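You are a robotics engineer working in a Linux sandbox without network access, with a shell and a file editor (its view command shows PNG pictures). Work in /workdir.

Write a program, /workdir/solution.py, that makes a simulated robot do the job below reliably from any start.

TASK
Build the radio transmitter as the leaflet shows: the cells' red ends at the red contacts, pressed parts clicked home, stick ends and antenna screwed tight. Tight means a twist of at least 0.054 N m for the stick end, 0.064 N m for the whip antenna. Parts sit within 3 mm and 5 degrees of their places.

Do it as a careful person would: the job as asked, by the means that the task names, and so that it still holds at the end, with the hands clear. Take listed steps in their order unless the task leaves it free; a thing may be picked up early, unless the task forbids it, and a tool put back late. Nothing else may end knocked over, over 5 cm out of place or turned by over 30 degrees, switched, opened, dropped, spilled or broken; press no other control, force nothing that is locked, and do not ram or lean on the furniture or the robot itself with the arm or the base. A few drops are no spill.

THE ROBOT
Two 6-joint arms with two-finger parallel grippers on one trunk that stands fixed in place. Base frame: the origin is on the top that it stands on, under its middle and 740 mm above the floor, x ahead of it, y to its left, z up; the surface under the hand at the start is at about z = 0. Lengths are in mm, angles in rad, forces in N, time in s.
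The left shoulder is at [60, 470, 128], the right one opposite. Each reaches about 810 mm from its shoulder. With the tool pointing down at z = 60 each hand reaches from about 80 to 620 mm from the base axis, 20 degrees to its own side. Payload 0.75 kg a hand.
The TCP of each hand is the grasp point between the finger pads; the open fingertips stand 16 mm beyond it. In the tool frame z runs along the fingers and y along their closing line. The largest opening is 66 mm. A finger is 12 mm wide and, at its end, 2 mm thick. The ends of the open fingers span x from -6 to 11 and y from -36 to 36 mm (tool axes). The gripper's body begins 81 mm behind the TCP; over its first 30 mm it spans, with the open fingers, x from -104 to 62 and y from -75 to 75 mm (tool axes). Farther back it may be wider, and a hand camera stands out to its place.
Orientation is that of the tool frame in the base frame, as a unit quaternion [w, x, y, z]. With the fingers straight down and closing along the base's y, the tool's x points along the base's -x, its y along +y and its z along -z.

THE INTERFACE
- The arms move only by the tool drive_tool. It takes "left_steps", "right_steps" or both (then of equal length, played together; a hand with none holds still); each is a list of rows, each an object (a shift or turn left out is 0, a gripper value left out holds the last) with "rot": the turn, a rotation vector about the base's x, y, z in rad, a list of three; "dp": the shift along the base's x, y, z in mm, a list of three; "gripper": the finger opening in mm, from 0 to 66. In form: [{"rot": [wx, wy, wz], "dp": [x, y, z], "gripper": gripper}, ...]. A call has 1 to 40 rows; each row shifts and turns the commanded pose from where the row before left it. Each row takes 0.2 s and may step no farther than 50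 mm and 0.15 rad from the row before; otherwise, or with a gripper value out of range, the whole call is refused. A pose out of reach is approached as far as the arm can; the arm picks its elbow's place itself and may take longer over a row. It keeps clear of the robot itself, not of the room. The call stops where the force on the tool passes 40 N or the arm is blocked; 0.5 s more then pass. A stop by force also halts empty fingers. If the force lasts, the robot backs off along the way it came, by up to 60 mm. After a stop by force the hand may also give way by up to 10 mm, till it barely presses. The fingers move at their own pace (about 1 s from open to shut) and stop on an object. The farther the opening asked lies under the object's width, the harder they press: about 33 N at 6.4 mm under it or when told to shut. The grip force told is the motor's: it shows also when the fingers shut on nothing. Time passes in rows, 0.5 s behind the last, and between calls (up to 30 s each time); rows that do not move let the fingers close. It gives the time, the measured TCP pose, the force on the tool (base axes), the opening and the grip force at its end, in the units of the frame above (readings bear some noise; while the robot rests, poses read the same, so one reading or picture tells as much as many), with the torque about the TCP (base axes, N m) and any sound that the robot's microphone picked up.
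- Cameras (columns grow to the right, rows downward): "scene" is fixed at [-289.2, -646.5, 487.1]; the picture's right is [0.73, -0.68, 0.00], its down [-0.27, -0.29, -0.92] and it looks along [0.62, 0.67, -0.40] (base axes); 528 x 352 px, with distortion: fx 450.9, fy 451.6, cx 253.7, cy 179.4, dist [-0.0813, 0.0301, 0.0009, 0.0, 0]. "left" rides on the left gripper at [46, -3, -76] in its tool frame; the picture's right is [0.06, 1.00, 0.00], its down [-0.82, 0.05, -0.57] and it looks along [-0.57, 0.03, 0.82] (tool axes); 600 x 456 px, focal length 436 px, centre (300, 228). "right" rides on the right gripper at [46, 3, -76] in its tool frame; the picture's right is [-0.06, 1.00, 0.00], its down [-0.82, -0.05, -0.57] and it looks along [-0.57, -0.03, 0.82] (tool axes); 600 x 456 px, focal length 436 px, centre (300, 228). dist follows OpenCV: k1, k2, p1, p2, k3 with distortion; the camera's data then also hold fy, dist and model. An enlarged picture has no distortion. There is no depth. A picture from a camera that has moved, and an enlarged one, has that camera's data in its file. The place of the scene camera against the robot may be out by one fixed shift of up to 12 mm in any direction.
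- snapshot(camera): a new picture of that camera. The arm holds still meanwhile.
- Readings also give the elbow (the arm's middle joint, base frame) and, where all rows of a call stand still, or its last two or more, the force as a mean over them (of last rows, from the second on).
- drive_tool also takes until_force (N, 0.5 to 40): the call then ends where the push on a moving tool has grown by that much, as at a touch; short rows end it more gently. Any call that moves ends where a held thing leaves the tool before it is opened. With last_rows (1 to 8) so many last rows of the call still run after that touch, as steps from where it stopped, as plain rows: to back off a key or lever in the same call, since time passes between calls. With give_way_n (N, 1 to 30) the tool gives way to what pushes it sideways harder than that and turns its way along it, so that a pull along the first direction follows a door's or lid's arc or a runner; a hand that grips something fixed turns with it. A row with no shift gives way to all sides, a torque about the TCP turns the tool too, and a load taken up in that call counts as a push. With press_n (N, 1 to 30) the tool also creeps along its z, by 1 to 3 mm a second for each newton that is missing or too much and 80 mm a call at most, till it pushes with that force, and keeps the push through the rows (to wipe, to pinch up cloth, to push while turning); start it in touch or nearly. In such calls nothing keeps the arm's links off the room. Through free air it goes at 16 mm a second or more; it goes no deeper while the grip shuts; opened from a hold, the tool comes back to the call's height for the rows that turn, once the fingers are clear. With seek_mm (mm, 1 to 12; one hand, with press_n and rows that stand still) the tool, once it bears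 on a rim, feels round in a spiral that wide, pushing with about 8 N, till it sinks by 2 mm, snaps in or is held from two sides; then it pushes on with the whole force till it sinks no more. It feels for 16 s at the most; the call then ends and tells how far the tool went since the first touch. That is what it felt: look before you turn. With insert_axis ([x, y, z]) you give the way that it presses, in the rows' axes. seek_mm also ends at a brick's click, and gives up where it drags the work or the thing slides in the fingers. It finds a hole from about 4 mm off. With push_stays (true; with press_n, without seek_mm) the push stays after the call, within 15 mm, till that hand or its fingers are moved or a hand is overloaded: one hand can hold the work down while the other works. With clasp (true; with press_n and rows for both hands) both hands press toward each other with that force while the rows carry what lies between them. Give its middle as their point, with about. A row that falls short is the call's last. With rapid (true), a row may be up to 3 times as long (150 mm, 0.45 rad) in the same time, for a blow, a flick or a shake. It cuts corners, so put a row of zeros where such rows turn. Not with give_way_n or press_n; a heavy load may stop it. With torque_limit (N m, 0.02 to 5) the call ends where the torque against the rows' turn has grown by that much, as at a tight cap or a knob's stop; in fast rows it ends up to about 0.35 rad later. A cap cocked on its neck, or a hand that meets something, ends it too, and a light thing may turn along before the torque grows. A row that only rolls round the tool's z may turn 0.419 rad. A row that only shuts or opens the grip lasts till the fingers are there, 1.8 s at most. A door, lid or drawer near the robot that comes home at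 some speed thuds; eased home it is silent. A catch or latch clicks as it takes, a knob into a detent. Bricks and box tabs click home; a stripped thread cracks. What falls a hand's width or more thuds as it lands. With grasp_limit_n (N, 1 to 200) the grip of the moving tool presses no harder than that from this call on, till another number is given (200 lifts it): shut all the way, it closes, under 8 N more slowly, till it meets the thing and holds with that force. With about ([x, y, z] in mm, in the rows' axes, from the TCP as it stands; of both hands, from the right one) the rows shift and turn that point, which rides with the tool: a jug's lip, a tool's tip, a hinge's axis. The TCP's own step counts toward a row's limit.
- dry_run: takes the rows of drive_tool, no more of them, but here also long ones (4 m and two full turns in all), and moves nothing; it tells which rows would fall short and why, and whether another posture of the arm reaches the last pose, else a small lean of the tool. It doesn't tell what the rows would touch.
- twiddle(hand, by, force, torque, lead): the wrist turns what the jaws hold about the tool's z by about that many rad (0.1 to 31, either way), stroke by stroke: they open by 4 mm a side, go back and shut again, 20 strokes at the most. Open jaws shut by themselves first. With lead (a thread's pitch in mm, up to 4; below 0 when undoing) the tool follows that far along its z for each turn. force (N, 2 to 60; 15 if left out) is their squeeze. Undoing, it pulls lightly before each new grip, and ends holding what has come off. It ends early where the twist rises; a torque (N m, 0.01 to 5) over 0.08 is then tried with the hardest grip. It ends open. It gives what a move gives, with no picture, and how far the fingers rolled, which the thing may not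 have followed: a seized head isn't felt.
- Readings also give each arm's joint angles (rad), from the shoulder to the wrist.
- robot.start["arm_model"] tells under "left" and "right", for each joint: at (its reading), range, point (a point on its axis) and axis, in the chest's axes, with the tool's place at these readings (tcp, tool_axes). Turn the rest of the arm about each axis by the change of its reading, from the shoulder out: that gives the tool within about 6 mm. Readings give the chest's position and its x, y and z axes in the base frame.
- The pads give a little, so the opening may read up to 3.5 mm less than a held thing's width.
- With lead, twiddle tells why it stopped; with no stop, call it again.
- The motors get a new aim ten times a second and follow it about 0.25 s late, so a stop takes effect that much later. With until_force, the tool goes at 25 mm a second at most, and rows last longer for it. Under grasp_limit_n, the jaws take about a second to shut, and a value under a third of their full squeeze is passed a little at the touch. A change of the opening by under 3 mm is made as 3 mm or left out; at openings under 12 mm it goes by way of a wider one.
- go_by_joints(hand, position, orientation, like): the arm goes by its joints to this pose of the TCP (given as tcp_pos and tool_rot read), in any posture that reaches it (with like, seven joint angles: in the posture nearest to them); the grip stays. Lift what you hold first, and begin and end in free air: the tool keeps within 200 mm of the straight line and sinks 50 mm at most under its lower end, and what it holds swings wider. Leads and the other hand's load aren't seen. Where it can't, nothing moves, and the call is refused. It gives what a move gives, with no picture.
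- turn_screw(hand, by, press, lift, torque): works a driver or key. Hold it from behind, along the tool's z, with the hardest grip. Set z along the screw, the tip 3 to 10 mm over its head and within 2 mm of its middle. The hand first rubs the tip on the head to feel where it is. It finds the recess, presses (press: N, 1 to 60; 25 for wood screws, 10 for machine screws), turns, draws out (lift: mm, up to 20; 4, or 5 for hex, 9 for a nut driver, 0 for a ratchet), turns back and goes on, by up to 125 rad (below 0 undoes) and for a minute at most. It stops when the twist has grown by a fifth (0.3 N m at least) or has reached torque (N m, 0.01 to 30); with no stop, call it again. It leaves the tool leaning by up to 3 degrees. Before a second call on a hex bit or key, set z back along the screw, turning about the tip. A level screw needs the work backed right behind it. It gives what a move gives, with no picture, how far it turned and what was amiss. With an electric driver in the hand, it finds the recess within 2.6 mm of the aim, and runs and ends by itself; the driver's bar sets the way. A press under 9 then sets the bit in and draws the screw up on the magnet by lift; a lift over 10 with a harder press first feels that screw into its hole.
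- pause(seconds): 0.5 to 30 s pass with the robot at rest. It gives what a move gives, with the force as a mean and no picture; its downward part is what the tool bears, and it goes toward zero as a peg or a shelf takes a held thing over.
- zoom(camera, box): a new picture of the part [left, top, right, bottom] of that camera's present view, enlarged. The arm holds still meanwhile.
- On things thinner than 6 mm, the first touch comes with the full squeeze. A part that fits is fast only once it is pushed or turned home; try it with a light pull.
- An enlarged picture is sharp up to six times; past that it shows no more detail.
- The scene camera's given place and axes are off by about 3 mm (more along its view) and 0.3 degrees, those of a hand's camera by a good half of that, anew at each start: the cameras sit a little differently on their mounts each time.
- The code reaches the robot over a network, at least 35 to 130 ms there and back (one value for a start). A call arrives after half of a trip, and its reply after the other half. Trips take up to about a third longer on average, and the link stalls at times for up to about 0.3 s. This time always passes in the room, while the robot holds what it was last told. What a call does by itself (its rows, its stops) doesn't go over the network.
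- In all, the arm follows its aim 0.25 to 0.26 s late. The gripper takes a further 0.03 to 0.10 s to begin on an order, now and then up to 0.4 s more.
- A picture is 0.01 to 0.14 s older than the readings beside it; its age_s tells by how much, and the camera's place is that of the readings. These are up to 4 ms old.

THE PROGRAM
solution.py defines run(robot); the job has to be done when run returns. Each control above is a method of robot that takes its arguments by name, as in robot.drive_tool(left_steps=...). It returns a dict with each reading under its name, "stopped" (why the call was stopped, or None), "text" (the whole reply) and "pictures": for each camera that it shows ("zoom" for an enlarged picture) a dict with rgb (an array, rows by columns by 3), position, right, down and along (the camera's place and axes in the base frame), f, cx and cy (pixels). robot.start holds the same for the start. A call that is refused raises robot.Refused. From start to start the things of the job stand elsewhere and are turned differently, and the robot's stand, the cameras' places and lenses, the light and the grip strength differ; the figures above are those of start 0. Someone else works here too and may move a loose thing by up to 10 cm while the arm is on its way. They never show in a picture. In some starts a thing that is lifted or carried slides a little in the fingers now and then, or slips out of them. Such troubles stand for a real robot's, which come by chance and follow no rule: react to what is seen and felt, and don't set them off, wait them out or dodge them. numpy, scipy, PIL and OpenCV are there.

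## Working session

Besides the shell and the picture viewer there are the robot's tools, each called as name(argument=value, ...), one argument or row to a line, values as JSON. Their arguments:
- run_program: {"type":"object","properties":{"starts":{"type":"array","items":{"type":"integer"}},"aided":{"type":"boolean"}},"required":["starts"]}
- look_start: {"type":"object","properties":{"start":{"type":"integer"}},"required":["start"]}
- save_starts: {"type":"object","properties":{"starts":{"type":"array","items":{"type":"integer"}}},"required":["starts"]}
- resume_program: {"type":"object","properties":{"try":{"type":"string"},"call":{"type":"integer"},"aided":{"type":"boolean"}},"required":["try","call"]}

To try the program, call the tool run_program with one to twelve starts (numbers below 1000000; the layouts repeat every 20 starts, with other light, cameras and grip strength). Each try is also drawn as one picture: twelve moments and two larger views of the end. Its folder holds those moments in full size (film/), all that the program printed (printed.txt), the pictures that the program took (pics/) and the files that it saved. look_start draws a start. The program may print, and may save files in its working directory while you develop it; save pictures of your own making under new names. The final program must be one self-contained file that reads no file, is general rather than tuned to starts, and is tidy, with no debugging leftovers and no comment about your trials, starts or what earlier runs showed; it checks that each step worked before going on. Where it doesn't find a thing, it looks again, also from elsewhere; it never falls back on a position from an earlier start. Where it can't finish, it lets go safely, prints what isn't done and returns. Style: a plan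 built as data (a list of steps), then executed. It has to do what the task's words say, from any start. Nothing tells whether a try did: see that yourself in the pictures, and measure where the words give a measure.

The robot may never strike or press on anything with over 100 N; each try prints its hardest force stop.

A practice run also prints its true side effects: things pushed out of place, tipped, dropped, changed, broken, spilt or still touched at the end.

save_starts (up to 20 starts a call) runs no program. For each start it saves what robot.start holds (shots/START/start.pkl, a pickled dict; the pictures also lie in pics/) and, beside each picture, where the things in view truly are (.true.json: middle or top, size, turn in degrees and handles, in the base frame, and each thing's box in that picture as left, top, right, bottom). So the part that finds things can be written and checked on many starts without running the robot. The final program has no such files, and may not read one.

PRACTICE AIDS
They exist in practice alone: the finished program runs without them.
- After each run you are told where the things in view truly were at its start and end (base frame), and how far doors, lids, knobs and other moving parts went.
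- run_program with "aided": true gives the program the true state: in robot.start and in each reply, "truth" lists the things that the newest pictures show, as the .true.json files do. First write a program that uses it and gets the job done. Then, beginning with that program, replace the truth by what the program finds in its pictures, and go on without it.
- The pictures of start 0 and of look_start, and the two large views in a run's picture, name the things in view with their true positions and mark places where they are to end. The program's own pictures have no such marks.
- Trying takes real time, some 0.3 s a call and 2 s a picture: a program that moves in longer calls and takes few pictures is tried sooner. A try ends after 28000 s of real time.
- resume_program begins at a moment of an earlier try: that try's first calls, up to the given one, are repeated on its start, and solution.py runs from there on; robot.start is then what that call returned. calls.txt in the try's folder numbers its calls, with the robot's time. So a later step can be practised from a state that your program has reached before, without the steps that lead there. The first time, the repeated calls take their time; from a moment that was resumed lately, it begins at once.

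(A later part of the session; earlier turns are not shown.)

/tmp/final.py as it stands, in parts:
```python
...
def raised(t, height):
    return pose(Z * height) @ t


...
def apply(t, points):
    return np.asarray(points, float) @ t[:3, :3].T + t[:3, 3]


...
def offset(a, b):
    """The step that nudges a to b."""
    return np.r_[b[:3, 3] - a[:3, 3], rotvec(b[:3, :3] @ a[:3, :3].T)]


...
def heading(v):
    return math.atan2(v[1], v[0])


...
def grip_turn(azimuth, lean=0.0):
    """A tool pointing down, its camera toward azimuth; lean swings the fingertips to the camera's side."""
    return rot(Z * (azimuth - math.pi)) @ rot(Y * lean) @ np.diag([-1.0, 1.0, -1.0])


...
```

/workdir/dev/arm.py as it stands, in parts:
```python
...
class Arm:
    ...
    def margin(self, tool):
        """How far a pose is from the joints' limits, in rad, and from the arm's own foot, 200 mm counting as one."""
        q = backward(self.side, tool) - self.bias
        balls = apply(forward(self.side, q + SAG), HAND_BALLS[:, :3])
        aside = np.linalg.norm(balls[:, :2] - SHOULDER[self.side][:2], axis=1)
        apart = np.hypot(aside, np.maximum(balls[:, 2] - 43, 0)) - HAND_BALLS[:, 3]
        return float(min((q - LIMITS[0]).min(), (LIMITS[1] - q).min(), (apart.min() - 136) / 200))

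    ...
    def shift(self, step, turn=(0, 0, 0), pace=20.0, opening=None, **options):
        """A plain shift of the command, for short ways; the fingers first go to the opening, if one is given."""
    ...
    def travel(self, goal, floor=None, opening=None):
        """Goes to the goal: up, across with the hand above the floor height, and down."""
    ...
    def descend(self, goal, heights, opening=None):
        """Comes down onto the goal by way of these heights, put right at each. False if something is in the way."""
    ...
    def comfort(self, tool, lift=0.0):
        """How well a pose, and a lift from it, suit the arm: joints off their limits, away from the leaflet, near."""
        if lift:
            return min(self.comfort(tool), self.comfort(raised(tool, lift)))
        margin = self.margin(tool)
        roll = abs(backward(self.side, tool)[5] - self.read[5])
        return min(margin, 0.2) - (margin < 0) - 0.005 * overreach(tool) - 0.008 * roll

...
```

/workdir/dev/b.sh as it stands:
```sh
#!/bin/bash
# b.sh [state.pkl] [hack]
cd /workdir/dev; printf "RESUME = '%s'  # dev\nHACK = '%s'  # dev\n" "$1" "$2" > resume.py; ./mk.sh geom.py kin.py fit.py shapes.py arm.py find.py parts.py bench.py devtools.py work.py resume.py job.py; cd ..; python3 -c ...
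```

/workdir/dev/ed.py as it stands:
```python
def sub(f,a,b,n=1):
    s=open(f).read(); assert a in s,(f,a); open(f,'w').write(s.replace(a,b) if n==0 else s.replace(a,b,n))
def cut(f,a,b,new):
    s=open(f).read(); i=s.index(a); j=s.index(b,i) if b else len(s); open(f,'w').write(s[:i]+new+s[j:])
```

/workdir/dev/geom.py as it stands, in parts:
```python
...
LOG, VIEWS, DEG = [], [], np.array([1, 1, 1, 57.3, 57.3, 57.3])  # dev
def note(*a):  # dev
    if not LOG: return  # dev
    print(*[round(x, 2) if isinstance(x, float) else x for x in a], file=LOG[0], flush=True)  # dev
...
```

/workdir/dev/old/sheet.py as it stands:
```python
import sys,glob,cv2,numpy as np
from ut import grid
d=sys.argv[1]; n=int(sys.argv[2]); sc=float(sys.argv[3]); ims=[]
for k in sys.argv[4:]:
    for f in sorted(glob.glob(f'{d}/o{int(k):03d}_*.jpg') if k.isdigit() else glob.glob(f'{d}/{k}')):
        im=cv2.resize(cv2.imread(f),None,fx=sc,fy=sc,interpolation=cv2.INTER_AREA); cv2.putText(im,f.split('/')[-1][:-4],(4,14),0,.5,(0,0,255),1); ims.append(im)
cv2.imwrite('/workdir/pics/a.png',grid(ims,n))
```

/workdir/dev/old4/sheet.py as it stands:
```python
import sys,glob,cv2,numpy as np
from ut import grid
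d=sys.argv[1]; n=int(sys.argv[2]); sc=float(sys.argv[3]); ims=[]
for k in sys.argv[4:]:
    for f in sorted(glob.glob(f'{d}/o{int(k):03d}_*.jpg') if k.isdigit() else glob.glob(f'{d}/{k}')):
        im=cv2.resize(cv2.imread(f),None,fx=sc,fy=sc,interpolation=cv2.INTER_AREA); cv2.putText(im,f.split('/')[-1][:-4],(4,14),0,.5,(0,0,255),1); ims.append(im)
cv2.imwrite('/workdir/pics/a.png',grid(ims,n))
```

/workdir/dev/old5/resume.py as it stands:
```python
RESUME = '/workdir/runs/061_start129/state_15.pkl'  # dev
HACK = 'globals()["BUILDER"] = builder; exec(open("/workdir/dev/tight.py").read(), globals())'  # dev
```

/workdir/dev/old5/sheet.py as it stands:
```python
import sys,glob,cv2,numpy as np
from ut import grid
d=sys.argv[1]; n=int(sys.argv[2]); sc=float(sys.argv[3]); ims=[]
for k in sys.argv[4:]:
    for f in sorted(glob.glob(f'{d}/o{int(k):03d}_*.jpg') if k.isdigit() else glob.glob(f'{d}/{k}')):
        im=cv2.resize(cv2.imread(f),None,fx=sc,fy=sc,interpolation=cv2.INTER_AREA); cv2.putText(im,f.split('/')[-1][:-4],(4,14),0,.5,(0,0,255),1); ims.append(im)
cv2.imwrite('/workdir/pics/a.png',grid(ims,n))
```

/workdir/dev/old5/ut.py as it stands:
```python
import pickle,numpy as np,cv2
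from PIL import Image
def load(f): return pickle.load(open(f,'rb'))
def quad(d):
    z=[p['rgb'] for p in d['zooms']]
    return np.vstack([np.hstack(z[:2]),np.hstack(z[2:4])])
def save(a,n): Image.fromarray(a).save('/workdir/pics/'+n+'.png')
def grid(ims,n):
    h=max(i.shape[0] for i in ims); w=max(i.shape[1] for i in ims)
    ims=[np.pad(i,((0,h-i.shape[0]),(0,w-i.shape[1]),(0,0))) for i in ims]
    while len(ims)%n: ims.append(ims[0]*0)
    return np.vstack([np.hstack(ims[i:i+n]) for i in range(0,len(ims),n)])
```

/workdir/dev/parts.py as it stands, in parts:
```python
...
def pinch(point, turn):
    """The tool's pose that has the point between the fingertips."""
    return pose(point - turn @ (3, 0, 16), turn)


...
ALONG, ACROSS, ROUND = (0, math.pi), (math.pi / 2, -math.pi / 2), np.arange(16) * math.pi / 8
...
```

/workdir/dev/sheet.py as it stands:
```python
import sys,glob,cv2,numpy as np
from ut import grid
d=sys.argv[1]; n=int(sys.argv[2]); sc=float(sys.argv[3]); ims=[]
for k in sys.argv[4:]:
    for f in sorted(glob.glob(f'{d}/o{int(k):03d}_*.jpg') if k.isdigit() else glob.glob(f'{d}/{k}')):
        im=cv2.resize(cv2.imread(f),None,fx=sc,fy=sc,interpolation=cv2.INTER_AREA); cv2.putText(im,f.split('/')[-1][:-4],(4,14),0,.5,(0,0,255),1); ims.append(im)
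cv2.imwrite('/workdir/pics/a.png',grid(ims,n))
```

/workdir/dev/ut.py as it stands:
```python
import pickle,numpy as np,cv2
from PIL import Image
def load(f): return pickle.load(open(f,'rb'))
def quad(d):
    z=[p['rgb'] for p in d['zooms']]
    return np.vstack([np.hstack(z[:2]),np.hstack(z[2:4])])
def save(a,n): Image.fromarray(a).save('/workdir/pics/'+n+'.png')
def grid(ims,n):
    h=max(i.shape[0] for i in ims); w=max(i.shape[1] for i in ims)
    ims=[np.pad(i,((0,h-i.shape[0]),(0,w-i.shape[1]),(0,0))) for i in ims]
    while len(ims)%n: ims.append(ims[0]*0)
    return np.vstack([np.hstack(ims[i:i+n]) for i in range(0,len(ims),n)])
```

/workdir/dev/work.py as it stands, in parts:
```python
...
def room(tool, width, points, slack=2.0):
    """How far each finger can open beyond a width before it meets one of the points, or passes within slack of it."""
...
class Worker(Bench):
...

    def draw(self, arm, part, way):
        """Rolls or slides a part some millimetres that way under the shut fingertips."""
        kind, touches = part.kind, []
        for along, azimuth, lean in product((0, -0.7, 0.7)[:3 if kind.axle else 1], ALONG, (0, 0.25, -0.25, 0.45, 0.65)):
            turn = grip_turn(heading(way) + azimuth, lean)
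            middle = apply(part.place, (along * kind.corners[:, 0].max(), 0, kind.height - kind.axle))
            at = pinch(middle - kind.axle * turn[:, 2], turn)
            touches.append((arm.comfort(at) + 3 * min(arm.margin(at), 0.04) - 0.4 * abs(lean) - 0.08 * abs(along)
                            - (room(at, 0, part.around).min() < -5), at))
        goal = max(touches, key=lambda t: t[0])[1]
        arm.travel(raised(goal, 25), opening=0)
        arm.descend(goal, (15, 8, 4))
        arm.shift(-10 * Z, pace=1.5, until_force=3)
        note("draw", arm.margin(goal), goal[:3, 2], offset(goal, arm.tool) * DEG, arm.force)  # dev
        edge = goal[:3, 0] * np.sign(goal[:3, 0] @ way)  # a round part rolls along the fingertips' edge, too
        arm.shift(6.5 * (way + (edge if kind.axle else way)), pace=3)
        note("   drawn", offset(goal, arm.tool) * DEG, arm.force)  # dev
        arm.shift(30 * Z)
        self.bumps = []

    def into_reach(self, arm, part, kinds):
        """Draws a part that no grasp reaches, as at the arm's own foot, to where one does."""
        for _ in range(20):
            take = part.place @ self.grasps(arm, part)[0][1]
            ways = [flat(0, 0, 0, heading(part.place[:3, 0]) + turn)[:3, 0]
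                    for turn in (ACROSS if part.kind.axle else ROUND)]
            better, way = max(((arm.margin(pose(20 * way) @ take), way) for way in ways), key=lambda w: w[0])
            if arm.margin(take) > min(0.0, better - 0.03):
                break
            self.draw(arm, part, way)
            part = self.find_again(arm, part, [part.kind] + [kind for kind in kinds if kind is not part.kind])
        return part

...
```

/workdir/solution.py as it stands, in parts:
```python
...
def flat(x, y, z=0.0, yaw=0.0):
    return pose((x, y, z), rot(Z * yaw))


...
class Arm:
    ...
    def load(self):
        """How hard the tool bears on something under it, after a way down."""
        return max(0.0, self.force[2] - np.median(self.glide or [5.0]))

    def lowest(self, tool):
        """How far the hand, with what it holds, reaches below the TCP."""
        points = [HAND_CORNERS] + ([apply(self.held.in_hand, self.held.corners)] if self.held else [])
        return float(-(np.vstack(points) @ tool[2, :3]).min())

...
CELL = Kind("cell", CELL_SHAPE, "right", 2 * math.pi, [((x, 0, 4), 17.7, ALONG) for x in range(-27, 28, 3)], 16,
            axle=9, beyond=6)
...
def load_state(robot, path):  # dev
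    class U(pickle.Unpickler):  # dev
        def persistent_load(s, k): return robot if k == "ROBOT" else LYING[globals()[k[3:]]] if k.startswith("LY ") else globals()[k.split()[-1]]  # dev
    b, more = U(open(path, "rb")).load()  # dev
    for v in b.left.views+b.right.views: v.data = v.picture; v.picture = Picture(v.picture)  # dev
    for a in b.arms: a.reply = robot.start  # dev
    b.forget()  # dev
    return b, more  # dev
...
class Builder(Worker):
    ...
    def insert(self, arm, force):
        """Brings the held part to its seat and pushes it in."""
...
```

```bash
cd /workdir/dev; python3 sheet.py ../runs/073_start184 4 0.6 1 2 8 11 14 21 30 36; head -40 ../runs/073_start184/calls.txt | cut -c1-200
```

```text
1 2.4 s drive_tool
2 4.2 s drive_tool
3 4.3 s snapshot
4 7.6 s drive_tool
5 7.6 s snapshot
6 9.3 s drive_tool
7 9.4 s snapshot
8 12.0 s drive_tool
9 12.1 s snapshot
10 15.5 s drive_tool
11 15.6 s snapshot
12 18.6 s drive_tool
13 18.7 s snapshot
14 20.7 s drive_tool
15 20.7 s snapshot
16 22.3 s drive_tool
17 22.4 s snapshot
18 24.2 s drive_tool
19 24.3 s snapshot
20 26.1 s drive_tool
21 26.1 s snapshot
22 27.7 s drive_tool
23 27.8 s snapshot
24 30.4 s drive_tool
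25 33.5 s drive_tool
26 33.5 s snapshot
27 35.9 s drive_tool
28 35.9 s snapshot
29 37.5 s drive_tool
30 37.6 s snapshot
31 39.2 s drive_tool
32 39.2 s snapshot
33 41.0 s drive_tool
34 41.1 s snapshot
35 42.9 s drive_tool
36 43.0 s snapshot
37 44.6 s drive_tool
38 44.6 s snapshot
39 49.5 s drive_tool
40 52.0 s drive_tool
```

View /workdir/pics/a.png

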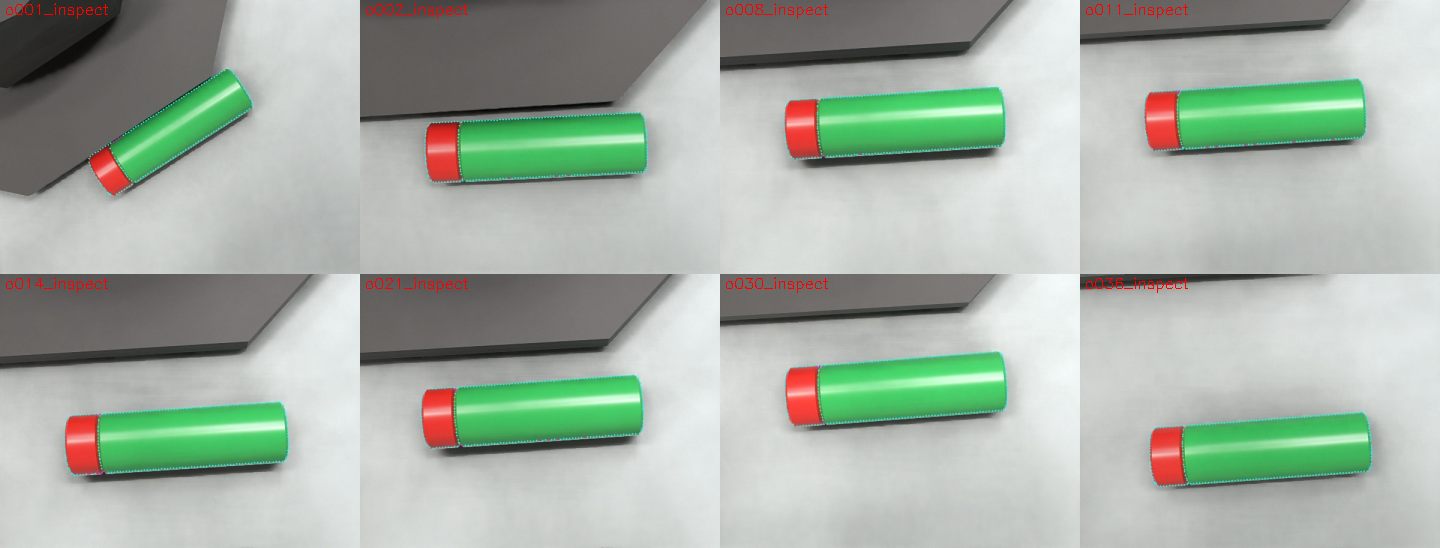

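```bash
cd /workdir/dev; grep -n "STATE 3 " ../runs/072_start184/log.txt; cat hack2.py; cp work.py old7/work_073.py
python3 - <<'EOF'
from ed import *
s=open('work.py').read()
a=s.index('    def draw(self, arm, part, way):'); b=s.index('    def into_reach(')
new='''    def draw(self, arm, part, way):
        """Rolls or slides a part that way with the shut fingertips, a round one from as far behind as they get."""
        kind, touches = part.kind, []
        spots = product((0, -0.7, 0.7), (0.55, 0.2, -0.15, -0.6)) if kind.axle else [(0, 0)]
        for (along, behind), azimuth, lean in product(spots, ALONG, (0, 0.25, -0.25, 0.45, 0.65)):
            turn = grip_turn(heading(way) + azimuth, lean)
            top = apply(part.place, (along * kind.corners[:, 0].max(), 0, kind.height))
            at = pinch(top - behind * kind.axle * way - 6 * turn[:, 0] * np.sign(turn[:, 0] @ way), turn)
            score = arm.comfort(at) + 3 * min(arm.margin(at), 0.04) - 0.4 * abs(lean) - 0.08 * abs(along) \\
                + 0.4 * behind - (room(at, 0, part.around, 0).min() < -1)
            touches.append((score, at, 12 + behind * kind.axle))
        _, goal, stroke = max(touches, key=lambda t: t[0])
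        arm.travel(raised(goal, 25), opening=0)
        arm.descend(goal, (15, 8, 4))
        arm.shift(-10 * Z, pace=1.5, until_force=3)
        note("draw", arm.margin(goal), stroke, goal[:3, 2], offset(goal, arm.tool) * DEG, arm.force)  # dev
        arm.shift(stroke * way, pace=3)
        note("   drawn", offset(goal, arm.tool) * DEG, arm.force)  # dev
        arm.shift(30 * Z)
        self.bumps = []

'''
open('work.py','w').write(s[:a]+new+s[b:])
EOF
grep -n "spots" find.py | head -3; sed -i 's/        spots = product((0, -0.7, 0.7)/        points = product((0, -0.7, 0.7)/; s/in product(spots, ALONG, (0, 0.25/in product(points, ALONG, (0, 0.25/' work.py
./b.sh /workdir/runs/072_start184/state_3.pkl 'exec(open("/workdir/dev/hack2.py").read())'
```

```text
61:STATE 3 call 109
if robot.start["time"] > 800:
    builder.__dict__.update(load_state(robot, "/workdir/runs/072_start179/state_14.pkl")[0].__dict__); todo[:] = PLAN[14:]
else:
    builder.right.stale = True; todo[:] = PLAN[3:5]
79:def spots(views, solids, rest, period, count=4):
163:def knurled_spots(views, lying, level, count):
```

resume_program(
  try="072_start184",
  call=109,
)

```text
start 184: the program ran to its end; ended at 290 s after 116 calls; force stops 0; side effects: none; picture: runs/074_start184/film.png
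truly, at the start (base frame, mm): transmitter case middle [346.0, 99.0, 22.0], turned -88.0 degrees; red gimbal middle [377.0, -127.0, 28.0], turned 87.0 degrees; blue gimbal middle [402.0, -213.0, 28.0], turned -93.0 degrees; face plate middle [398.0, 345.0, 19.0], turned -86.0 degrees; screen middle [274.0, 374.0, 12.0], turned -119.0 degrees; radio module middle [290.0, 288.0, 14.0], turned -86.0 degrees; stick end middle [298.0, -106.0, 11.0], turned -2.0 degrees; trim knob middle [285.0, -162.0, 13.0], turned -40.0 degrees; round cell middle [144.0, -122.0, 9.0], turned -113.0 degrees; stick end middle [359.0, -200.0, 11.0], turned 85.0 degrees; trim knob middle [423.0, -153.0, 13.0], turned 73.0 degrees; round cell middle [222.0, -363.0, 9.0], turned -180.0 degrees; whip antenna middle [399.0, -279.0, 40.0], turned -93.0 degrees; gimbal tray middle [333.0, -196.0, 8.0], turned -93.0 degrees; transmitter leaflet middle [620.0, 109.0, 133.0], turned -90.0 degrees; face plate tray middle [362.0, 343.0, 7.0], turned -86.0 degrees
truly, at the end (base frame, mm): transmitter case middle [245.0, -6.0, 22.0], turned 179.0 degrees; red gimbal middle [377.0, -127.0, 28.0], turned 87.0 degrees; blue gimbal middle [402.0, -213.0, 28.0], turned -93.0 degrees; face plate middle [398.0, 345.0, 19.0], turned -86.0 degrees; screen middle [274.0, 374.0, 12.0], turned -119.0 degrees; radio module middle [290.0, 288.0, 14.0], turned -86.0 degrees; stick end middle [298.0, -106.0, 11.0], turned -2.0 degrees; trim knob middle [285.0, -162.0, 13.0], turned -40.0 degrees; round cell middle [144.0, -122.0, 9.0], turned -113.0 degrees; stick end middle [359.0, -200.0, 11.0], turned 85.0 degrees; trim knob middle [423.0, -153.0, 13.0], turned 73.0 degrees; round cell middle [172.0, -453.0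, 9.0], turned -91.0 degrees; whip antenna middle [399.0, -279.0, 40.0], turned -93.0 degrees; face plate tray middle [362.0, 343.0, 7.0], turned -86.0 degrees; gimbal tray middle [333.0, -196.0, 8.0], turned -93.0 degrees
first cell: the cell has moved
first cell: the right hand was held up on its way
first cell: the right hand was held up on its way
first cell: the right hand was held up on its way
first cell: the right hand was held up on its way
first cell: the right hand was held up on its way
not done: first cell, second cell
```

```bash
cd /workdir/runs/074_start184; cut -c1-260 log.txt | head -70; echo; cut -c1-260 ../073_start184/log.txt | head -5; cat ../073_start184/calls.txt | sed -n 108,125p; sed -n 108,130p calls.txt
```

```text
===== first cell real 0 cpu 0 sim 0 MB 208
STATE 13 call 0
case ease 0.15 [244.52  -1.38  -0.33] 178.94
candidates 0.0 [(np.float64(0.89), 9, array([ 223., -354.])), (np.float64(0.85), 9, array([ 148., -122.]))]
inspect cell 9 [ 222.77 -354.05    3.  ] [1.   0.16 0.58 0.94 0.08 0.93] 1.0 141 [ 222.1  -358.47   -1.91] [   0.14    0.   -179.42]
      pic 1
   painted [0.99 0.87]
choose 0.33 17.7 [-0.87 -0.   18.76] [0.97 0.   0.25] [1. 0. 0.] pick alone 0.32
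hover [7. 7.] 0.0 0 [ 0.  0.  0.  0. -0. -0.] [ 222.1  -358.47   -1.91] [   0.14    0.   -179.42]
      pic 2
TROUBLE first cell the cell has moved 
case? right 0.44 0.86 350 [244.57  -1.47   0.31] 178.92
case ease 0.21 [244.57  -1.47   0.31] 178.92
case ease 0.21 [244.57  -1.47   0.31] 178.92
candidates 0.0 [(np.float64(0.88), 9, array([ 173., -448.])), (np.float64(0.85), 9, array([ 148., -122.]))]
inspect cell 9 [ 173.24 -447.88    3.  ] [0.95 0.13 0.95 0.92 0.1  0.92] 0.95 105 [ 171.22 -449.22   -1.47] [  0.05   0.05 -90.32]
      pic 3
   painted [0.98 1.  ]
   SAID right right hand out of reach, approached as far as the arm can: row 1 (row 1: the arm would meet the robot's body; short by 20.0 mm and 0.017 rad)
travel short right None [ -0.36   5.41 -40.57   0.01  -0.     0.  ]
TROUBLE first cell the right hand was held up on its way 
case? right 0.42 0.82 342 [244.66  -1.29   0.06] 178.91
case ease 0.23 [244.66  -1.29   0.06] 178.91
case ease 0.23 [244.66  -1.29   0.06] 178.91
candidates 0.0 [(np.float64(0.87), 9, array([ 173., -448.])), (np.float64(0.83), 9, array([ 148., -120.]))]
inspect cell 9 [ 172.71 -447.88    3.  ] [0.94 0.13 0.97 0.89 0.11 0.9 ] 0.97 107 [ 171.21 -449.13   -1.72] [  0.03   0.03 -90.31]
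      pic 4
   painted [0.97 1.  ]
   SAID right right hand out of reach, approached as far as the arm can: row 2 (row 2: the arm would meet the robot's body; short by 4.0 mm and 0.035 rad)
   SAID right right hand out of reach, approached as far as the arm can: row 1 (row 1: the arm would meet the robot's body; short by 18.0 mm and 0.017 rad)
travel short right None [  0.71   2.9  -40.61   0.    -0.     0.02]
TROUBLE first cell the right hand was held up on its way 
case? right 0.43 0.86 348 [244.59  -1.45   0.04] 178.92
case ease 0.22 [244.59  -1.45   0.04] 178.92
case ease 0.22 [244.59  -1.45   0.04] 178.92
candidates 0.0 [(np.float64(0.88), 9, array([ 173., -447.])), (np.float64(0.84), 9, array([ 147., -121.]))]
inspect cell 9 [ 173.21 -447.36    3.  ] [0.99 0.13 0.95 0.89 0.11 0.89] 0.99 110 [ 171.38 -449.21   -1.66] [  0.04   0.04 -90.31]
      pic 5
   painted [0.97 1.  ]
   SAID right right hand out of reach, approached as far as the arm can: row 1 (row 1: the arm would meet the robot's body; short by 15.0 mm and 0.017 rad)
travel short right None [ -3.22  -1.13 -36.83   0.01  -0.01   0.  ]
TROUBLE first cell the right hand was held up on its way 
case? right 0.45 0.84 343 [244.63  -1.43   0.29] 178.92
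case ease 0.25 [244.63  -1.43   0.29] 178.92
case ease 0.25 [244.63  -1.43   0.29] 178.92
candidates 0.0 [(np.float64(0.89), 9, array([ 174., -448.])), (np.float64(0.83), 9, array([ 147., -122.]))]
inspect cell 9 [ 173.71 -447.87    3.  ] [0.98 0.15 0.95 0.91 0.11 0.91] 0.98 109 [ 171.17 -449.18   -1.74] [  0.03   0.03 -90.28]
      pic 6
   painted [0.97 1.  ]
   SAID right right hand out of reach, approached as far as the arm can: row 1 (row 1: the arm would meet the robot's body; short by 14.0 mm and 0.0 rad)
travel short right None [ -1.96  -0.06 -37.2    0.    -0.01   0.  ]
TROUBLE first cell the right hand was held up on its way 
case? right 0.45 0.83 341 [244.54  -1.38  -0.06] 178.93
case ease 0.17 [244.54  -1.38  -0.06] 178.93
case ease 0.17 [244.54  -1.38  -0.06] 178.93
candidates 0.0 [(np.float64(0.89), 9, array([ 174., -448.])), (np.float64(0.85), 9, array([ 147., -122.]))]
inspect cell 9 [ 173.58 -448.13    3.  ] [0.94 0.16 0.91 0.85 0.11 0.82] 0.94 105 [ 171.26 -449.07   -1.7 ] [  0.04   0.04 -90.3 ]
      pic 7
   painted [0.97 1.  ]
   SAID right right hand out of reach, approached as far as the arm can: row 1 (row 1: the arm would meet the robot's body; short by 15.0 mm and 0.017 rad)
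travel short right None [ -2.71   0.13 -35.42   0.01  -0.01  -0.  ]
TROUBLE first cell the right hand was held up on its way 
===== end real 157 cpu 29 sim 290.2

===== first cell real 0 cpu 0 sim 0 MB 208
STATE 13 call 0
case ease 0.15 [244.52  -1.38  -0.33] 178.94
TROUBLE first cell the right hand was held up on its way 
case? right 0.43 0.82 339 [244.72  -1.53   0.16] 178.91
108 145.0 s drive_tool
109 145.1 s snapshot
110 150.5 s drive_tool
111 150.5 s zoom
112 152.4 s drive_tool
113 153.5 s drive_tool
114 153.6 s zoom
115 155.3 s drive_tool
116 156.3 s drive_tool
117 159.1 s drive_tool
118 159.1 s snapshot
119 161.7 s drive_tool
120 161.8 s snapshot
121 163.4 s drive_tool
122 163.4 s snapshot
123 165.0 s drive_tool
124 165.1 s snapshot
125 166.7 s drive_tool
108 145.0 s drive_tool
109 145.1 s snapshot
110 146.8 s drive_tool
111 146.9 s snapshot
112 148.9 s drive_tool
113 149.0 s snapshot
114 150.6 s drive_tool
115 150.6 s snapshot
116 152.2 s drive_tool
117 152.3 s snapshot
118 154.1 s drive_tool
119 154.2 s snapshot
120 155.8 s drive_tool
121 155.8 s snapshot
122 161.4 s drive_tool
123 161.5 s zoom
124 164.0 s drive_tool
125 165.2 s drive_tool
126 165.3 s zoom
127 166.9 s drive_tool
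128 169.5 s drive_tool
129 169.5 s snapshot
130 171.8 s drive_tool
```

```bash
cd /workdir/dev; cat ut.py; cat resume.py; sed -n 1,46p devtools.py; cat ../runs/074_start184/rows.txt | tail -30 | cut -c1-300
```

```text
import pickle,numpy as np,cv2
from PIL import Image
def load(f): return pickle.load(open(f,'rb'))
def quad(d):
    z=[p['rgb'] for p in d['zooms']]
    return np.vstack([np.hstack(z[:2]),np.hstack(z[2:4])])
def save(a,n): Image.fromarray(a).save('/workdir/pics/'+n+'.png')
def grid(ims,n):
    h=max(i.shape[0] for i in ims); w=max(i.shape[1] for i in ims)
    ims=[np.pad(i,((0,h-i.shape[0]),(0,w-i.shape[1]),(0,0))) for i in ims]
    while len(ims)%n: ims.append(ims[0]*0)
    return np.vstack([np.hstack(ims[i:i+n]) for i in range(0,len(ims),n)])
RESUME = '/workdir/runs/072_start184/state_3.pkl'  # dev
HACK = 'exec(open("/workdir/dev/hack2.py").read())'  # dev
def save_overlay(view, solids, found, tag, n=[0]):  # dev
    if not LOG: return  # dev
    pic = view.picture; im = view.data["rgb"].copy(); n[0] += 1  # dev
    P, N, a, b = outline(solids, found.at, pic, view.blinds, 5)  # dev
    if len(P):  # dev
        px = pic.project(apply(found.at, P)); sh, st = match(pic, px, N, a, b, 2.5)  # dev
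        for p, s, t in zip(px, sh, st): cv2.circle(im, (int(p[0]), int(p[1])), 1, (0, 255, 255) if (t > 0.05 and abs(s) < 1.0 + pic.f / 1500) else (255, 0, 255), -1)  # dev
    cv2.imwrite("o%03d_%s.jpg" % (n[0], tag), im[..., ::-1]); note("      pic", n[0])  # dev
class Counted:  # dev
    t = 0  # dev
    def __init__(s, robot): s.r, s.n, s.start, s.Refused, s.last = robot, 0, robot.start, robot.Refused, robot.start  # dev
    def __getattr__(s, name):  # dev
        def call(**k):  # dev
            s.n += 1; s.last = getattr(s.r, name)(**k); s.t = s.last.get("time", s.t)  # dev
            for side in "left", "right":  # dev
                rows = k.get(side + "_steps")  # dev
                if rows: print(s.n, "line", LOG[0].tell(), side, len(rows), "dp", sum(np.array(r.get("dp", (0, 0, 0.))) for r in rows), "rot", sum(np.array(r.get("rot", (0, 0, 0.))) for r in rows) * 57.3, {a: b for a, b in k.items() if "steps" not in a and a != "about"}, "->", s.last[side + "_tcp_pos"], s.last[side + "_contact_force"], s.last[side + "_joint angles"], s.t, file=open("rows.txt", "a"))  # dev
            return s.last  # dev
        return call  # dev
def dump_state(b, tag, **more):  # dev
    if not LOG: return  # dev
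    import io  # dev
    names = {id(v): k for k, v in globals().items() if isinstance(v, Kind)}; names[id(b.left.robot)] = "ROBOT"; names.update({id(v): "LY " + names[id(k)] for k, v in LYING.items()}); names.update({id(v): 'UP' for v in UPTURNED.values()})  # dev
    class P(pickle.Pickler):  # dev
        def persistent_id(s, o): return names.get(id(o)) or ("class " + o.__name__ if isinstance(o, type) and o.__name__ in globals() and o.__module__ == Kind.__module__ else None)  # dev
        def reducer_override(s, o):  # dev
            if type(o).__module__ == Kind.__module__ and not callable(o): return object.__new__, (type(o),), {k: v for k, v in o.__dict__.items() if k not in ("reply", "last", "data")}  # dev
            return NotImplemented  # dev
    keep = [(v, v.picture) for v in b.left.views+b.right.views]  # dev
    for v in b.left.views+b.right.views: v.picture = dict(rgb=np.uint8(v.picture.raw), f=v.picture.f, cx=v.picture.middle[0], cy=v.picture.middle[1])  # dev
    with open("state_%s.pkl" % tag, "wb") as f: P(f).dump((b, more))  # dev
    for v, p in keep: v.picture = p  # dev
    note("STATE", tag, "call", b.left.robot.n)  # dev
def load_state(robot, path):  # dev
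    class U(pickle.Unpickler):  # dev
        def persistent_load(s, k): return robot if k == "ROBOT" else LYING[globals()[k[3:]]] if k.startswith("LY ") else globals()[k.split()[-1]]  # dev
    b, more = U(open(path, "rb")).load()  # dev
    for v in b.left.views+b.right.views: v.data = v.picture; v.picture = Picture(v.picture)  # dev
    for a in b.arms: a.reply = robot.start  # dev
    b.forget()  # dev
    return b, more  # dev
def true_yaw(arm, part, case):  # dev
    if "truth" not in arm.robot.last: return ""  # dev
    things = arm.robot.snapshot(camera=arm.side)["truth"]; at = (case @ part.seat)[:2, 3]  # dev
    own = [x for x in things if part.kind.name in x["name"] and norm(np.array(x["centre"][:2]) - at) < 25]; base = [x for x in things if "case" in x["name"]] or [x for x in things if x["name"] == "face plate"]  # dev
    return "YAW %s %s" % (own[0]["yaw"], base[0]["yaw"]) if own and base else "YAW ? ?"  # dev
69 line 2315 right 5 dp [165.7    1.78  -0.1 ] rot [0.21 0.75 0.23] {'rapid': False} -> [398.1, -372.2, 176.5] [-5.8, -0.5, -2.7] [0.042, -0.192, 0.0, 2.046, 0.501, 1.052, 1.908] 228.4
71 line 2423 right 8 dp [-236.34  -77.16  -16.01] rot [-4.39 15.9  89.22] {'rapid': True} -> [166.1, -449.4, 164.3] [6.2, 0.6, 0.4] [-0.086, -0.459, 0.0, 2.335, 0.154, 1.81, 0.424] 234.6
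73 line 2589 right 4 dp [ 16.31 -13.31 -67.49] rot [ 0.85  6.19 30.91] {'rapid': True} -> [184.0, -461.7, 97.6] [0.0, -0.8, 2.7] [0.112, -0.173, 0.0, 2.384, -0.028, 1.597, 0.103] 236.4
74 line 2589 right 3 dp [ -3.17  -1.72 -41.89] rot [ 1.11 -0.37  0.71] {'rapid': False} -> [184.1, -461.8, 92.6] [1.3, 0.1, 3.6] [0.112, -0.161, 0.0, 2.393, -0.03, 1.578, 0.103] 237.2
75 line 2871 right 2 dp [ 2.92  0.33 11.34] rot [-0.11 -1.35 -0.35] {'rapid': False} -> [182.9, -462.6, 99.3] [0.0, -0.1, -5.5] [0.115, -0.185, 0.0, 2.388, -0.033, 1.602, 0.103] 238.2
76 line 2871 right 12 dp [ 54.93 472.18 111.17] rot [  6.59  -8.74 -31.17] {'rapid': False} -> [243.5, 10.3, 206.7] [-6.8, -10.5, -4.1] [1.011, 0.576, 0.0, 0.888, 0.527, 1.7, 1.604] 241.2
78 line 3017 right 7 dp [-39.91 -95.23 -23.3 ] rot [  2.25  -1.46 -28.42] {'rapid': False} -> [201.2, -83.3, 180.4] [5.6, 7.5, 0.3] [1.0, 0.019, 0.0, 1.799, 0.525, 1.122, 1.815] 243.7
80 line 3017 right 6 dp [180.06  -0.06  -2.85] rot [  0.36  -0.48 -31.33] {'rapid': False} -> [376.8, -85.7, 181.7] [-6.7, -5.3, -1.1] [0.737, 0.23, 0.0, 1.517, 0.431, 1.047, 2.129] 245.6
82 line 3017 right 5 dp [  10.7  -146.45    4.33] rot [  1.32  -1.62 -29.12] {'rapid': False} -> [387.3, -229.4, 184.9] [6.3, 3.1, 1.2] [0.517, -0.131, 0.0, 1.969, 0.33, 0.824, 2.398] 247.3
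84 line 3017 right 5 dp [-179.2     3.08   -6.24] rot [-1.26  1.45 30.29] {'rapid': False} -> [211.5, -230.8, 184.0] [4.1, 4.2, 0.7] [0.754, -0.503, 0.0, 2.288, 0.436, 0.997, 2.107] 248.9
86 line 3017 right 6 dp [  28.56 -144.91   -4.58] rot [ -0.47   1.11 -31.09] {'rapid': False} -> [240.0, -375.3, 180.1] [3.2, 0.8, 1.3] [0.082, -0.798, 0.0, 2.461, 0.449, 1.175, 2.042] 250.8
88 line 3017 right 5 dp [162.45   3.89   1.96] rot [0.17 0.76 0.96] {'rapid': False} -> [396.8, -371.4, 175.6] [-6.0, 0.2, -1.8] [0.045, -0.192, 0.0, 2.049, 0.499, 1.052, 1.902] 252.5
90 line 3125 right 8 dp [-235.06  -78.73  -15.08] rot [-4.26 15.9  88.74] {'rapid': True} -> [165.9, -449.2, 166.4] [5.6, 0.6, 0.3] [-0.086, -0.459, 0.0, 2.33, 0.154, 1.819, 0.436] 258.6
92 line 3291 right 4 dp [ 16.63 -13.57 -69.25] rot [ 1.18  5.87 31.38] {'rapid': True} -> [182.1, -462.9, 101.1] [0.7, 0.5, 2.5] [0.106, -0.19, 0.0, 2.386, -0.03, 1.609, 0.089] 260.4
93 line 3291 right 3 dp [ -1.54   0.38 -45.41] rot [ 0.86 -0.24  0.23] {'rapid': False} -> [182.4, -463.0, 92.9] [0.6, 0.2, 3.4] [0.106, -0.171, 0.0, 2.398, -0.03, 1.576, 0.089] 261.2
94 line 3571 right 2 dp [ 2.93  0.31 10.74] rot [-0.11 -1.35 -0.34] {'rapid': False} -> [181.6, -462.7, 99.9] [-0.4, -0.4, -5.7] [0.11, -0.192, 0.0, 2.391, -0.03, 1.604, 0.093] 262.1
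95 line 3571 right 12 dp [ 56.36 471.54 110.55] rot [  5.9   -8.54 -31.24] {'rapid': False} -> [243.2, 7.9, 206.8] [-6.6, -10.4, -4.6] [1.011, 0.571, 0.0, 0.892, 0.524, 1.705, 1.6] 265.1
97 line 3717 right 6 dp [-43.26 -94.4  -24.55] rot [ 0.49 -0.72  0.98] {'rapid': False} -> [195.9, -81.4, 176.5] [4.9, 8.2, 2.2] [0.99, 0.204, 0.0, 1.571, 0.525, 1.461, 1.412] 267.5
99 line 3717 right 7 dp [183.67  -1.79   1.27] rot [  3.49  -3.23 -60.27] {'rapid': True} -> [374.9, -88.9, 179.4] [-6.0, -5.4, -1.3] [0.733, 0.22, 0.0, 1.539, 0.438, 1.035, 2.105] 269.5
101 line 3717 right 5 dp [  12.8  -143.16    6.37] rot [  1.25  -1.3  -29.75] {'rapid': False} -> [395.1, -228.5, 185.6] [6.8, 4.4, 1.5] [0.508, -0.106, 0.0, 1.939, 0.333, 0.836, 2.389] 271.2
103 line 3717 right 6 dp [-186.96    2.27   -6.88] rot [-1.09  1.28 30.33] {'rapid': False} -> [210.8, -227.8, 183.0] [4.7, 3.0, 1.6] [0.768, -0.497, 0.0, 2.288, 0.431, 0.984, 2.124] 273.1
105 line 3717 right 6 dp [  29.06 -148.02   -3.64] rot [ -0.49   1.14 -30.84] {'rapid': False} -> [235.6, -373.4, 183.0] [4.9, 2.3, 1.6] [0.091, -0.815, 0.0, 2.459, 0.449, 1.19, 2.054] 274.9
107 line 3717 right 5 dp [166.97   2.09  -1.15] rot [-0.1   0.8   0.66] {'rapid': False} -> [400.2, -371.0, 177.0] [-4.8, 0.0, -2.0] [0.045, -0.183, 0.0, 2.037, 0.504, 1.054, 1.904] 276.6
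109 line 3825 right 8 dp [-238.31  -79.42  -16.58] rot [-4.61 15.82 88.89] {'rapid': True} -> [161.9, -453.7, 165.2] [5.3, 0.1, 1.0] [-0.108, -0.476, 0.0, 2.342, 0.14, 1.819, 0.405] 282.9
111 line 3991 right 4 dp [ 20.57  -8.95 -68.3 ] rot [ 0.96  6.31 30.93] {'rapid': True} -> [183.9, -462.8, 97.9] [0.9, 0.8, 4.1] [0.108, -0.175, 0.0, 2.386, -0.031, 1.597, 0.101] 284.7
112 line 3991 right 3 dp [ -3.22   0.32 -42.15] rot [ 1.33 -0.28  0.59] {'rapid': False} -> [183.4, -463.2, 91.2] [0.3, 0.2, 3.6] [0.108, -0.161, 0.0, 2.398, -0.031, 1.571, 0.091] 285.5
113 line 4273 right 2 dp [ 2.92  0.32 12.6 ] rot [-0.13 -1.35 -0.36] {'rapid': False} -> [183.3, -462.9, 100.4] [0.1, -0.2, -4.3] [0.108, -0.187, 0.0, 2.384, -0.031, 1.606, 0.099] 286.5
114 line 4273 right 3 dp [-1.31  0.14 39.73] rot [-0.35 -0.07 -0.63] {'rapid': False} -> [182.2, -461.7, 141.3] [0.8, 0.6, -5.0] [0.115, -0.269, 0.0, 2.306, -0.03, 1.77, 0.112] 287.7
115 line 4273 right 5 dp [78.1   9.56 62.37] rot [  1.58 -38.21   2.05] {'rapid': True} -> [259.2, -451.9, 202.0] [-0.2, 0.2, -3.3] [0.173, -0.525, 0.0, 2.152, -0.082, 1.522, 0.164] 289.2
116 line 4273 left 2 dp [  5.25  -0.51 -12.37] rot [-0.31  2.05 -0.4 ] {'rapid': False} -> [264.6, 428.1, 200.4] [0.4, 0.1, 3.7] [0.136, -0.511, 0.0, 2.145, 0.07, 1.489, 0.164] 290.2
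```

```bash
cd /workdir/dev; cat k7.py; cat > k8.py <<'EOF'
import sys,pickle; sys.path.insert(0,'/workdir')
import solution as S
from solution import *
class R: start=pickle.load(open('/workdir/shots/0/start.pkl','rb'))
b,_=load_state(R,'/workdir/runs/074_start184/state_13.pkl'); arm=b.right; print(arm.bias)
kind=CELL; place=flat(171.2,-449.1,-1.7,math.radians(-90.3)); way=flat(0,0,0,math.radians(-0.3))[:3,0]
for along,behind,lean in product((0,-0.7,0.7),(0.55,0.2,-0.15,-0.6),(0.45,0.65,0.75)):
  for az in ALONG:
    turn = grip_turn(heading(way) + az, lean)
    top = apply(place, (along * kind.corners[:, 0].max(), 0, kind.height))
    at = pinch(top - behind * kind.axle * way - 6 * turn[:, 0] * np.sign(turn[:, 0] @ way), turn)
    if arm.margin(at)>-0.08: print(along,behind,lean,round(az,1),at[:3,3].round(1),round(arm.margin(at),3),round(arm.margin(raised(at,25)),3),round(arm.margin(raised(at,60)),3), round(arm.lowest(at)-at[2,3]))
EOF
python3 k8.py
```

```text
from kin import *
for rows in pickle.load(open('../runs/020_start0/stiff.pkl','rb')):
    cmd,q,F,T=map(np.array,zip(*rows)); J=jacobian('right',q[0]); p0=forward('right',q[0])
    dq=np.array([backward('right',pose(c)@p0) for c in cmd])-q
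    tau=-(np.c_[F,T*1000]@J)/1000; print(p0[:3,3],q[0],np.ptp(q,axis=0)*1000)
    for j in range(6):
        A=np.c_[dq[:,j],np.ones(len(dq))]; s,res,*_=np.linalg.lstsq(A,tau[:,j],rcond=None); print(' ',j,s,np.std(A@s-tau[:,j]).round(2),np.ptp(tau[:,j]).round(2))
    print(F[7], J[:3]@np.diag(1/np.array([80,330,200,15,40,10.]))@J[2]/1000)
[-0.02 -0.01  0.    0.08 -0.01 -0.02]
0 0.55 0.45 3.1 [ 170.5 -449.1   32. ] -0.067 -0.035 0.04 -16
0 0.55 0.65 3.1 [ 173.5 -449.1   30.9] -0.026 -0.002 0.063 -16
0 0.55 0.75 3.1 [ 175.  -449.1   30.1] -0.008 0.012 0.073 -16
0 0.2 0.45 3.1 [ 173.7 -449.1   32. ] -0.052 -0.02 0.053 -16
0 0.2 0.65 3.1 [ 176.7 -449.1   30.9] -0.011 0.013 0.076 -16
0 0.2 0.75 3.1 [ 178.1 -449.1   30.1] 0.007 0.027 0.086 -16
0 -0.15 0.45 3.1 [ 176.8 -449.1   32. ] -0.036 -0.006 0.066 -16
0 -0.15 0.65 3.1 [ 179.8 -449.1   30.9] 0.004 0.027 0.09 -16
0 -0.15 0.75 3.1 [ 181.3 -449.2   30.1] 0.022 0.042 0.1 -16
0 -0.6 0.45 3.1 [ 180.9 -449.2   32. ] -0.017 0.013 0.082 -16
0 -0.6 0.65 3.1 [ 183.9 -449.2   30.9] 0.024 0.046 0.107 -16
0 -0.6 0.75 3.1 [ 185.3 -449.2   30.1] 0.042 0.061 0.118 -16
-0.7 0.55 0.45 3.1 [ 170.6 -426.6   32. ] -0.071 -0.039 0.038 -16
-0.7 0.55 0.65 3.1 [ 173.7 -426.6   30.9] -0.032 -0.006 0.062 -16
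-0.7 0.55 0.75 3.1 [ 175.1 -426.6   30.1] -0.014 0.009 0.072 -16
-0.7 0.2 0.45 3.1 [ 173.8 -426.6   32. ] -0.056 -0.024 0.051 -16
-0.7 0.2 0.65 3.1 [ 176.8 -426.6   30.9] -0.016 0.009 0.076 -16
-0.7 0.2 0.75 3.1 [ 178.2 -426.6   30.1] 0.002 0.024 0.086 -16
-0.7 -0.15 0.45 3.1 [ 176.9 -426.6   32. ] -0.04 -0.01 0.065 -16
-0.7 -0.15 0.65 3.1 [ 180.  -426.6   30.9] -0.001 0.024 0.09 -16
-0.7 -0.15 0.75 3.1 [ 181.4 -426.6   30.1] 0.018 0.039 0.1 -16
-0.7 -0.6 0.45 3.1 [ 181.  -426.6   32. ] -0.02 0.009 0.082 -16
-0.7 -0.6 0.65 3.1 [ 184.  -426.6   30.9] 0.019 0.043 0.108 -16
-0.7 -0.6 0.75 3.1 [ 185.4 -426.6   30.1] 0.038 0.059 0.118 -16
0.7 0.55 0.65 3.1 [ 173.4 -471.7   30.9] -0.05 -0.026 0.042 -16
0.7 0.55 0.75 3.1 [ 174.8 -471.7   30.1] -0.032 -0.011 0.052 -16
0.7 0.2 0.45 3.1 [ 173.5 -471.7   32. ] -0.075 -0.045 0.029 -16
0.7 0.2 0.65 3.1 [ 176.6 -471.7   30.9] -0.035 -0.011 0.056 -16
0.7 0.2 0.75 3.1 [ 178.  -471.7   30.1] -0.016 0.005 0.066 -16
0.7 -0.15 0.45 3.1 [ 176.7 -471.7   32. ] -0.06 -0.03 0.043 -16
0.7 -0.15 0.65 3.1 [ 179.7 -471.7   30.9] -0.019 0.004 0.069 -16
0.7 -0.15 0.75 3.1 [ 181.1 -471.7   30.1] -0.001 0.02 0.08 -16
0.7 -0.6 0.45 3.1 [ 180.7 -471.7   32. ] -0.04 -0.011 0.06 -16
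0.7 -0.6 0.65 3.1 [ 183.8 -471.7   30.9] 0.001 0.024 0.087 -16
0.7 -0.6 0.75 3.1 [ 185.2 -471.7   30.1] 0.019 0.039 0.098 -16
```

View /workdir/runs/074_start184/pics

```text
16M	/workdir/runs/074_start184/pics
4.0K	/workdir/runs/074_start184/pics/132_right.json
352K	/workdir/runs/074_start184/pics/132_right.png
4.0K	/workdir/runs/074_start184/pics/134_right.json
300K	/workdir/runs/074_start184/pics/134_right.png
4.0K	/workdir/runs/074_start184/pics/136_right.json
320K	/workdir/runs/074_start184/pics/136_right.png
4.0K	/workdir/runs/074_start184/pics/138_right.json
340K	/workdir/runs/074_start184/pics/138_right.png
4.0K	/workdir/runs/074_start184/pics/140_right.json
296K	/workdir/runs/074_start184/pics/140_right.png
4.0K	/workdir/runs/074_start184/pics/143_right.json
308K	/workdir/runs/074_start184/pics/143_right.png
4.0K	/workdir/runs/074_start184/pics/145_right.json
296K	/workdir/runs/074_start184/pics/145_right.png
4.0K	/workdir/runs/074_start184/pics/147_zoom.json
272K	/workdir/runs/074_start184/pics/147_zoom.png
4.0K	/workdir/runs/074_start184/pics/151_zoom.json
268K	/workdir/runs/074_start184/pics/151_zoom.png
4.0K	/workdir/runs/074_start184/pics/154_right.json
344K	/workdir/runs/074_start184/pics/154_right.png
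4.0K	/workdir/runs/074_start184/pics/156_right.json
336K	/workdir/runs/074_start184/pics/156_right.png
4.0K	/workdir/runs/074_start184/pics/159_right.json
324K	/workdir/runs/074_start184/pics/159_right.png
4.0K	/workdir/runs/074_start184/pics/161_right.json
340K	/workdir/runs/074_start184/pics/161_right.png
4.0K	/workdir/runs/074_start184/pics/163_right.json
292K	/workdir/runs/074_start184/pics/163_right.png
4.0K	/workdir/runs/074_start184/pics/165_right.json
308K	/workdir/runs/074_start184/pics/165_right.png
4.0K	/workdir/runs/074_start184/pics/167_right.json
296K	/workdir/runs/074_start184/pics/167_right.png
4.0K	/workdir/runs/074_start184/pics/170_zoom.json
288K	/workdir/runs/074_start184/pics/170_zoom.png
4.0K	/workdir/runs/074_start184/pics/175_right.json
344K	/workdir/runs/074_start184/pics/175_right.png
4.0K	/workdir/runs/074_start184/pics/177_right.json
348K	/workdir/runs/074_start184/pics/177_right.png
4.0K	/workdir/runs/074_start184/pics/180_right.json
324K	/workdir/runs/074_start184/pics/180_right.png
4.0K	/workdir/runs/074_start184/pics/182_right.json
340K	/workdir/runs/074_start184/pics/182_right.png
4.0K	/workdir/runs/074_start184/pics/184_right.json
292K	/workdir/runs/074_start184/pics/184_right.png
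4.0K	/workdir/runs/074_start184/pics/186_right.json
304K	/workdir/runs/074_start184/pics/186_right.png
4.0K	/workdir/runs/074_start184/pics/188_right.json
292K	/workdir/runs/074_start184/pics/188_right.png
4.0K	/workdir/runs/074_start184/pics/191_zoom.json
288K	/workdir/runs/074_start184/pics/191_zoom.png
4.0K	/workdir/runs/074_start184/pics/196_right.json
344K	/workdir/runs/074_start184/pics/196_right.png
4.0K	/workdir/runs/074_start184/pics/198_right.json
348K	/workdir/runs/074_start184/pics/198_right.png
4.0K	/workdir/runs/074_start184/pics/200_right.json
324K	/workdir/runs/074_start184/pics/200_right.png
4.0K	/workdir/runs/074_start184/pics/203_right.json
340K	/workdir/runs/074_start184/pics/203_right.png
4.0K	/workdir/runs/074_start184/pics/205_right.json
292K	/workdir/runs/074_start184/pics/205_right.png
4.0K	/workdir/runs/074_start184/pics/207_right.json
304K	/workdir/runs/074_start184/pics/207_right.png
4.0K	/workdir/runs/074_start184/pics/209_right.json
296K	/workdir/runs/074_start184/pics/209_right.png
4.0K	/workdir/runs/074_start184/pics/211_zoom.json
288K	/workdir/runs/074_start184/pics/211_zoom.png
4.0K	/workdir/runs/074_start184/pics/217_right.json
344K	/workdir/runs/074_start184/pics/217_right.png
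4.0K	/workdir/runs/074_start184/pics/219_right.json
348K	/workdir/runs/074_start184/pics/219_right.png
4.0K	/workdir/runs/074_start184/pics/221_right.json
324K	/workdir/runs/074_start184/pics/221_right.png
4.0K	/workdir/runs/074_start184/pics/223_right.json
340K	/workdir/runs/074_start184/pics/223_right.png
4.0K	/workdir/runs/074_start184/pics/226_right.json
292K	/workdir/runs/074_start184/pics/226_right.png
4.0K	/workdir/runs/074_start184/pics/228_right.json
304K	/workdir/runs/074_start184/pics/228_right.png
4.0K	/workdir/runs/074_start184/pics/230_right.json
296K	/workdir/runs/074_start184/pics/230_right.png
4.0K	/workdir/runs/074_start184/pics/232_zoom.json
288K	/workdir/runs/074_start184/pics/232_zoom.png
4.0K	/workdir/runs/074_start184/pics/238_right.json
344K	/workdir/runs/074_start184/pics/238_right.png
4.0K	/workdir/runs/074_start184/pics/240_right.json
336K	/workdir/runs/074_start184/pics/240_right.png
4.0K	/workdir/runs/074_start184/pics/242_right.json
324K	/workdir/runs/074_start184/pics/242_right.png
4.0K	/workdir/runs/074_start184/pics/244_right.json
340K	/workdir/runs/074_start184/pics/244_right.png
4.0K	/workdir/runs/074_start184/pics/246_right.json
292K	/workdir/runs/074_start184/pics/246_right.png
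4.0K	/workdir/runs/074_start184/pics/248_right.json
308K	/workdir/runs/074_start184/pics/248_right.png
4.0K	/workdir/runs/074_start184/pics/251_right.json
292K	/workdir/runs/074_start184/pics/251_right.png
4.0K	/workdir/runs/074_start184/pics/253_zoom.json
288K	/workdir/runs/074_start184/pics/253_zoom.png
```

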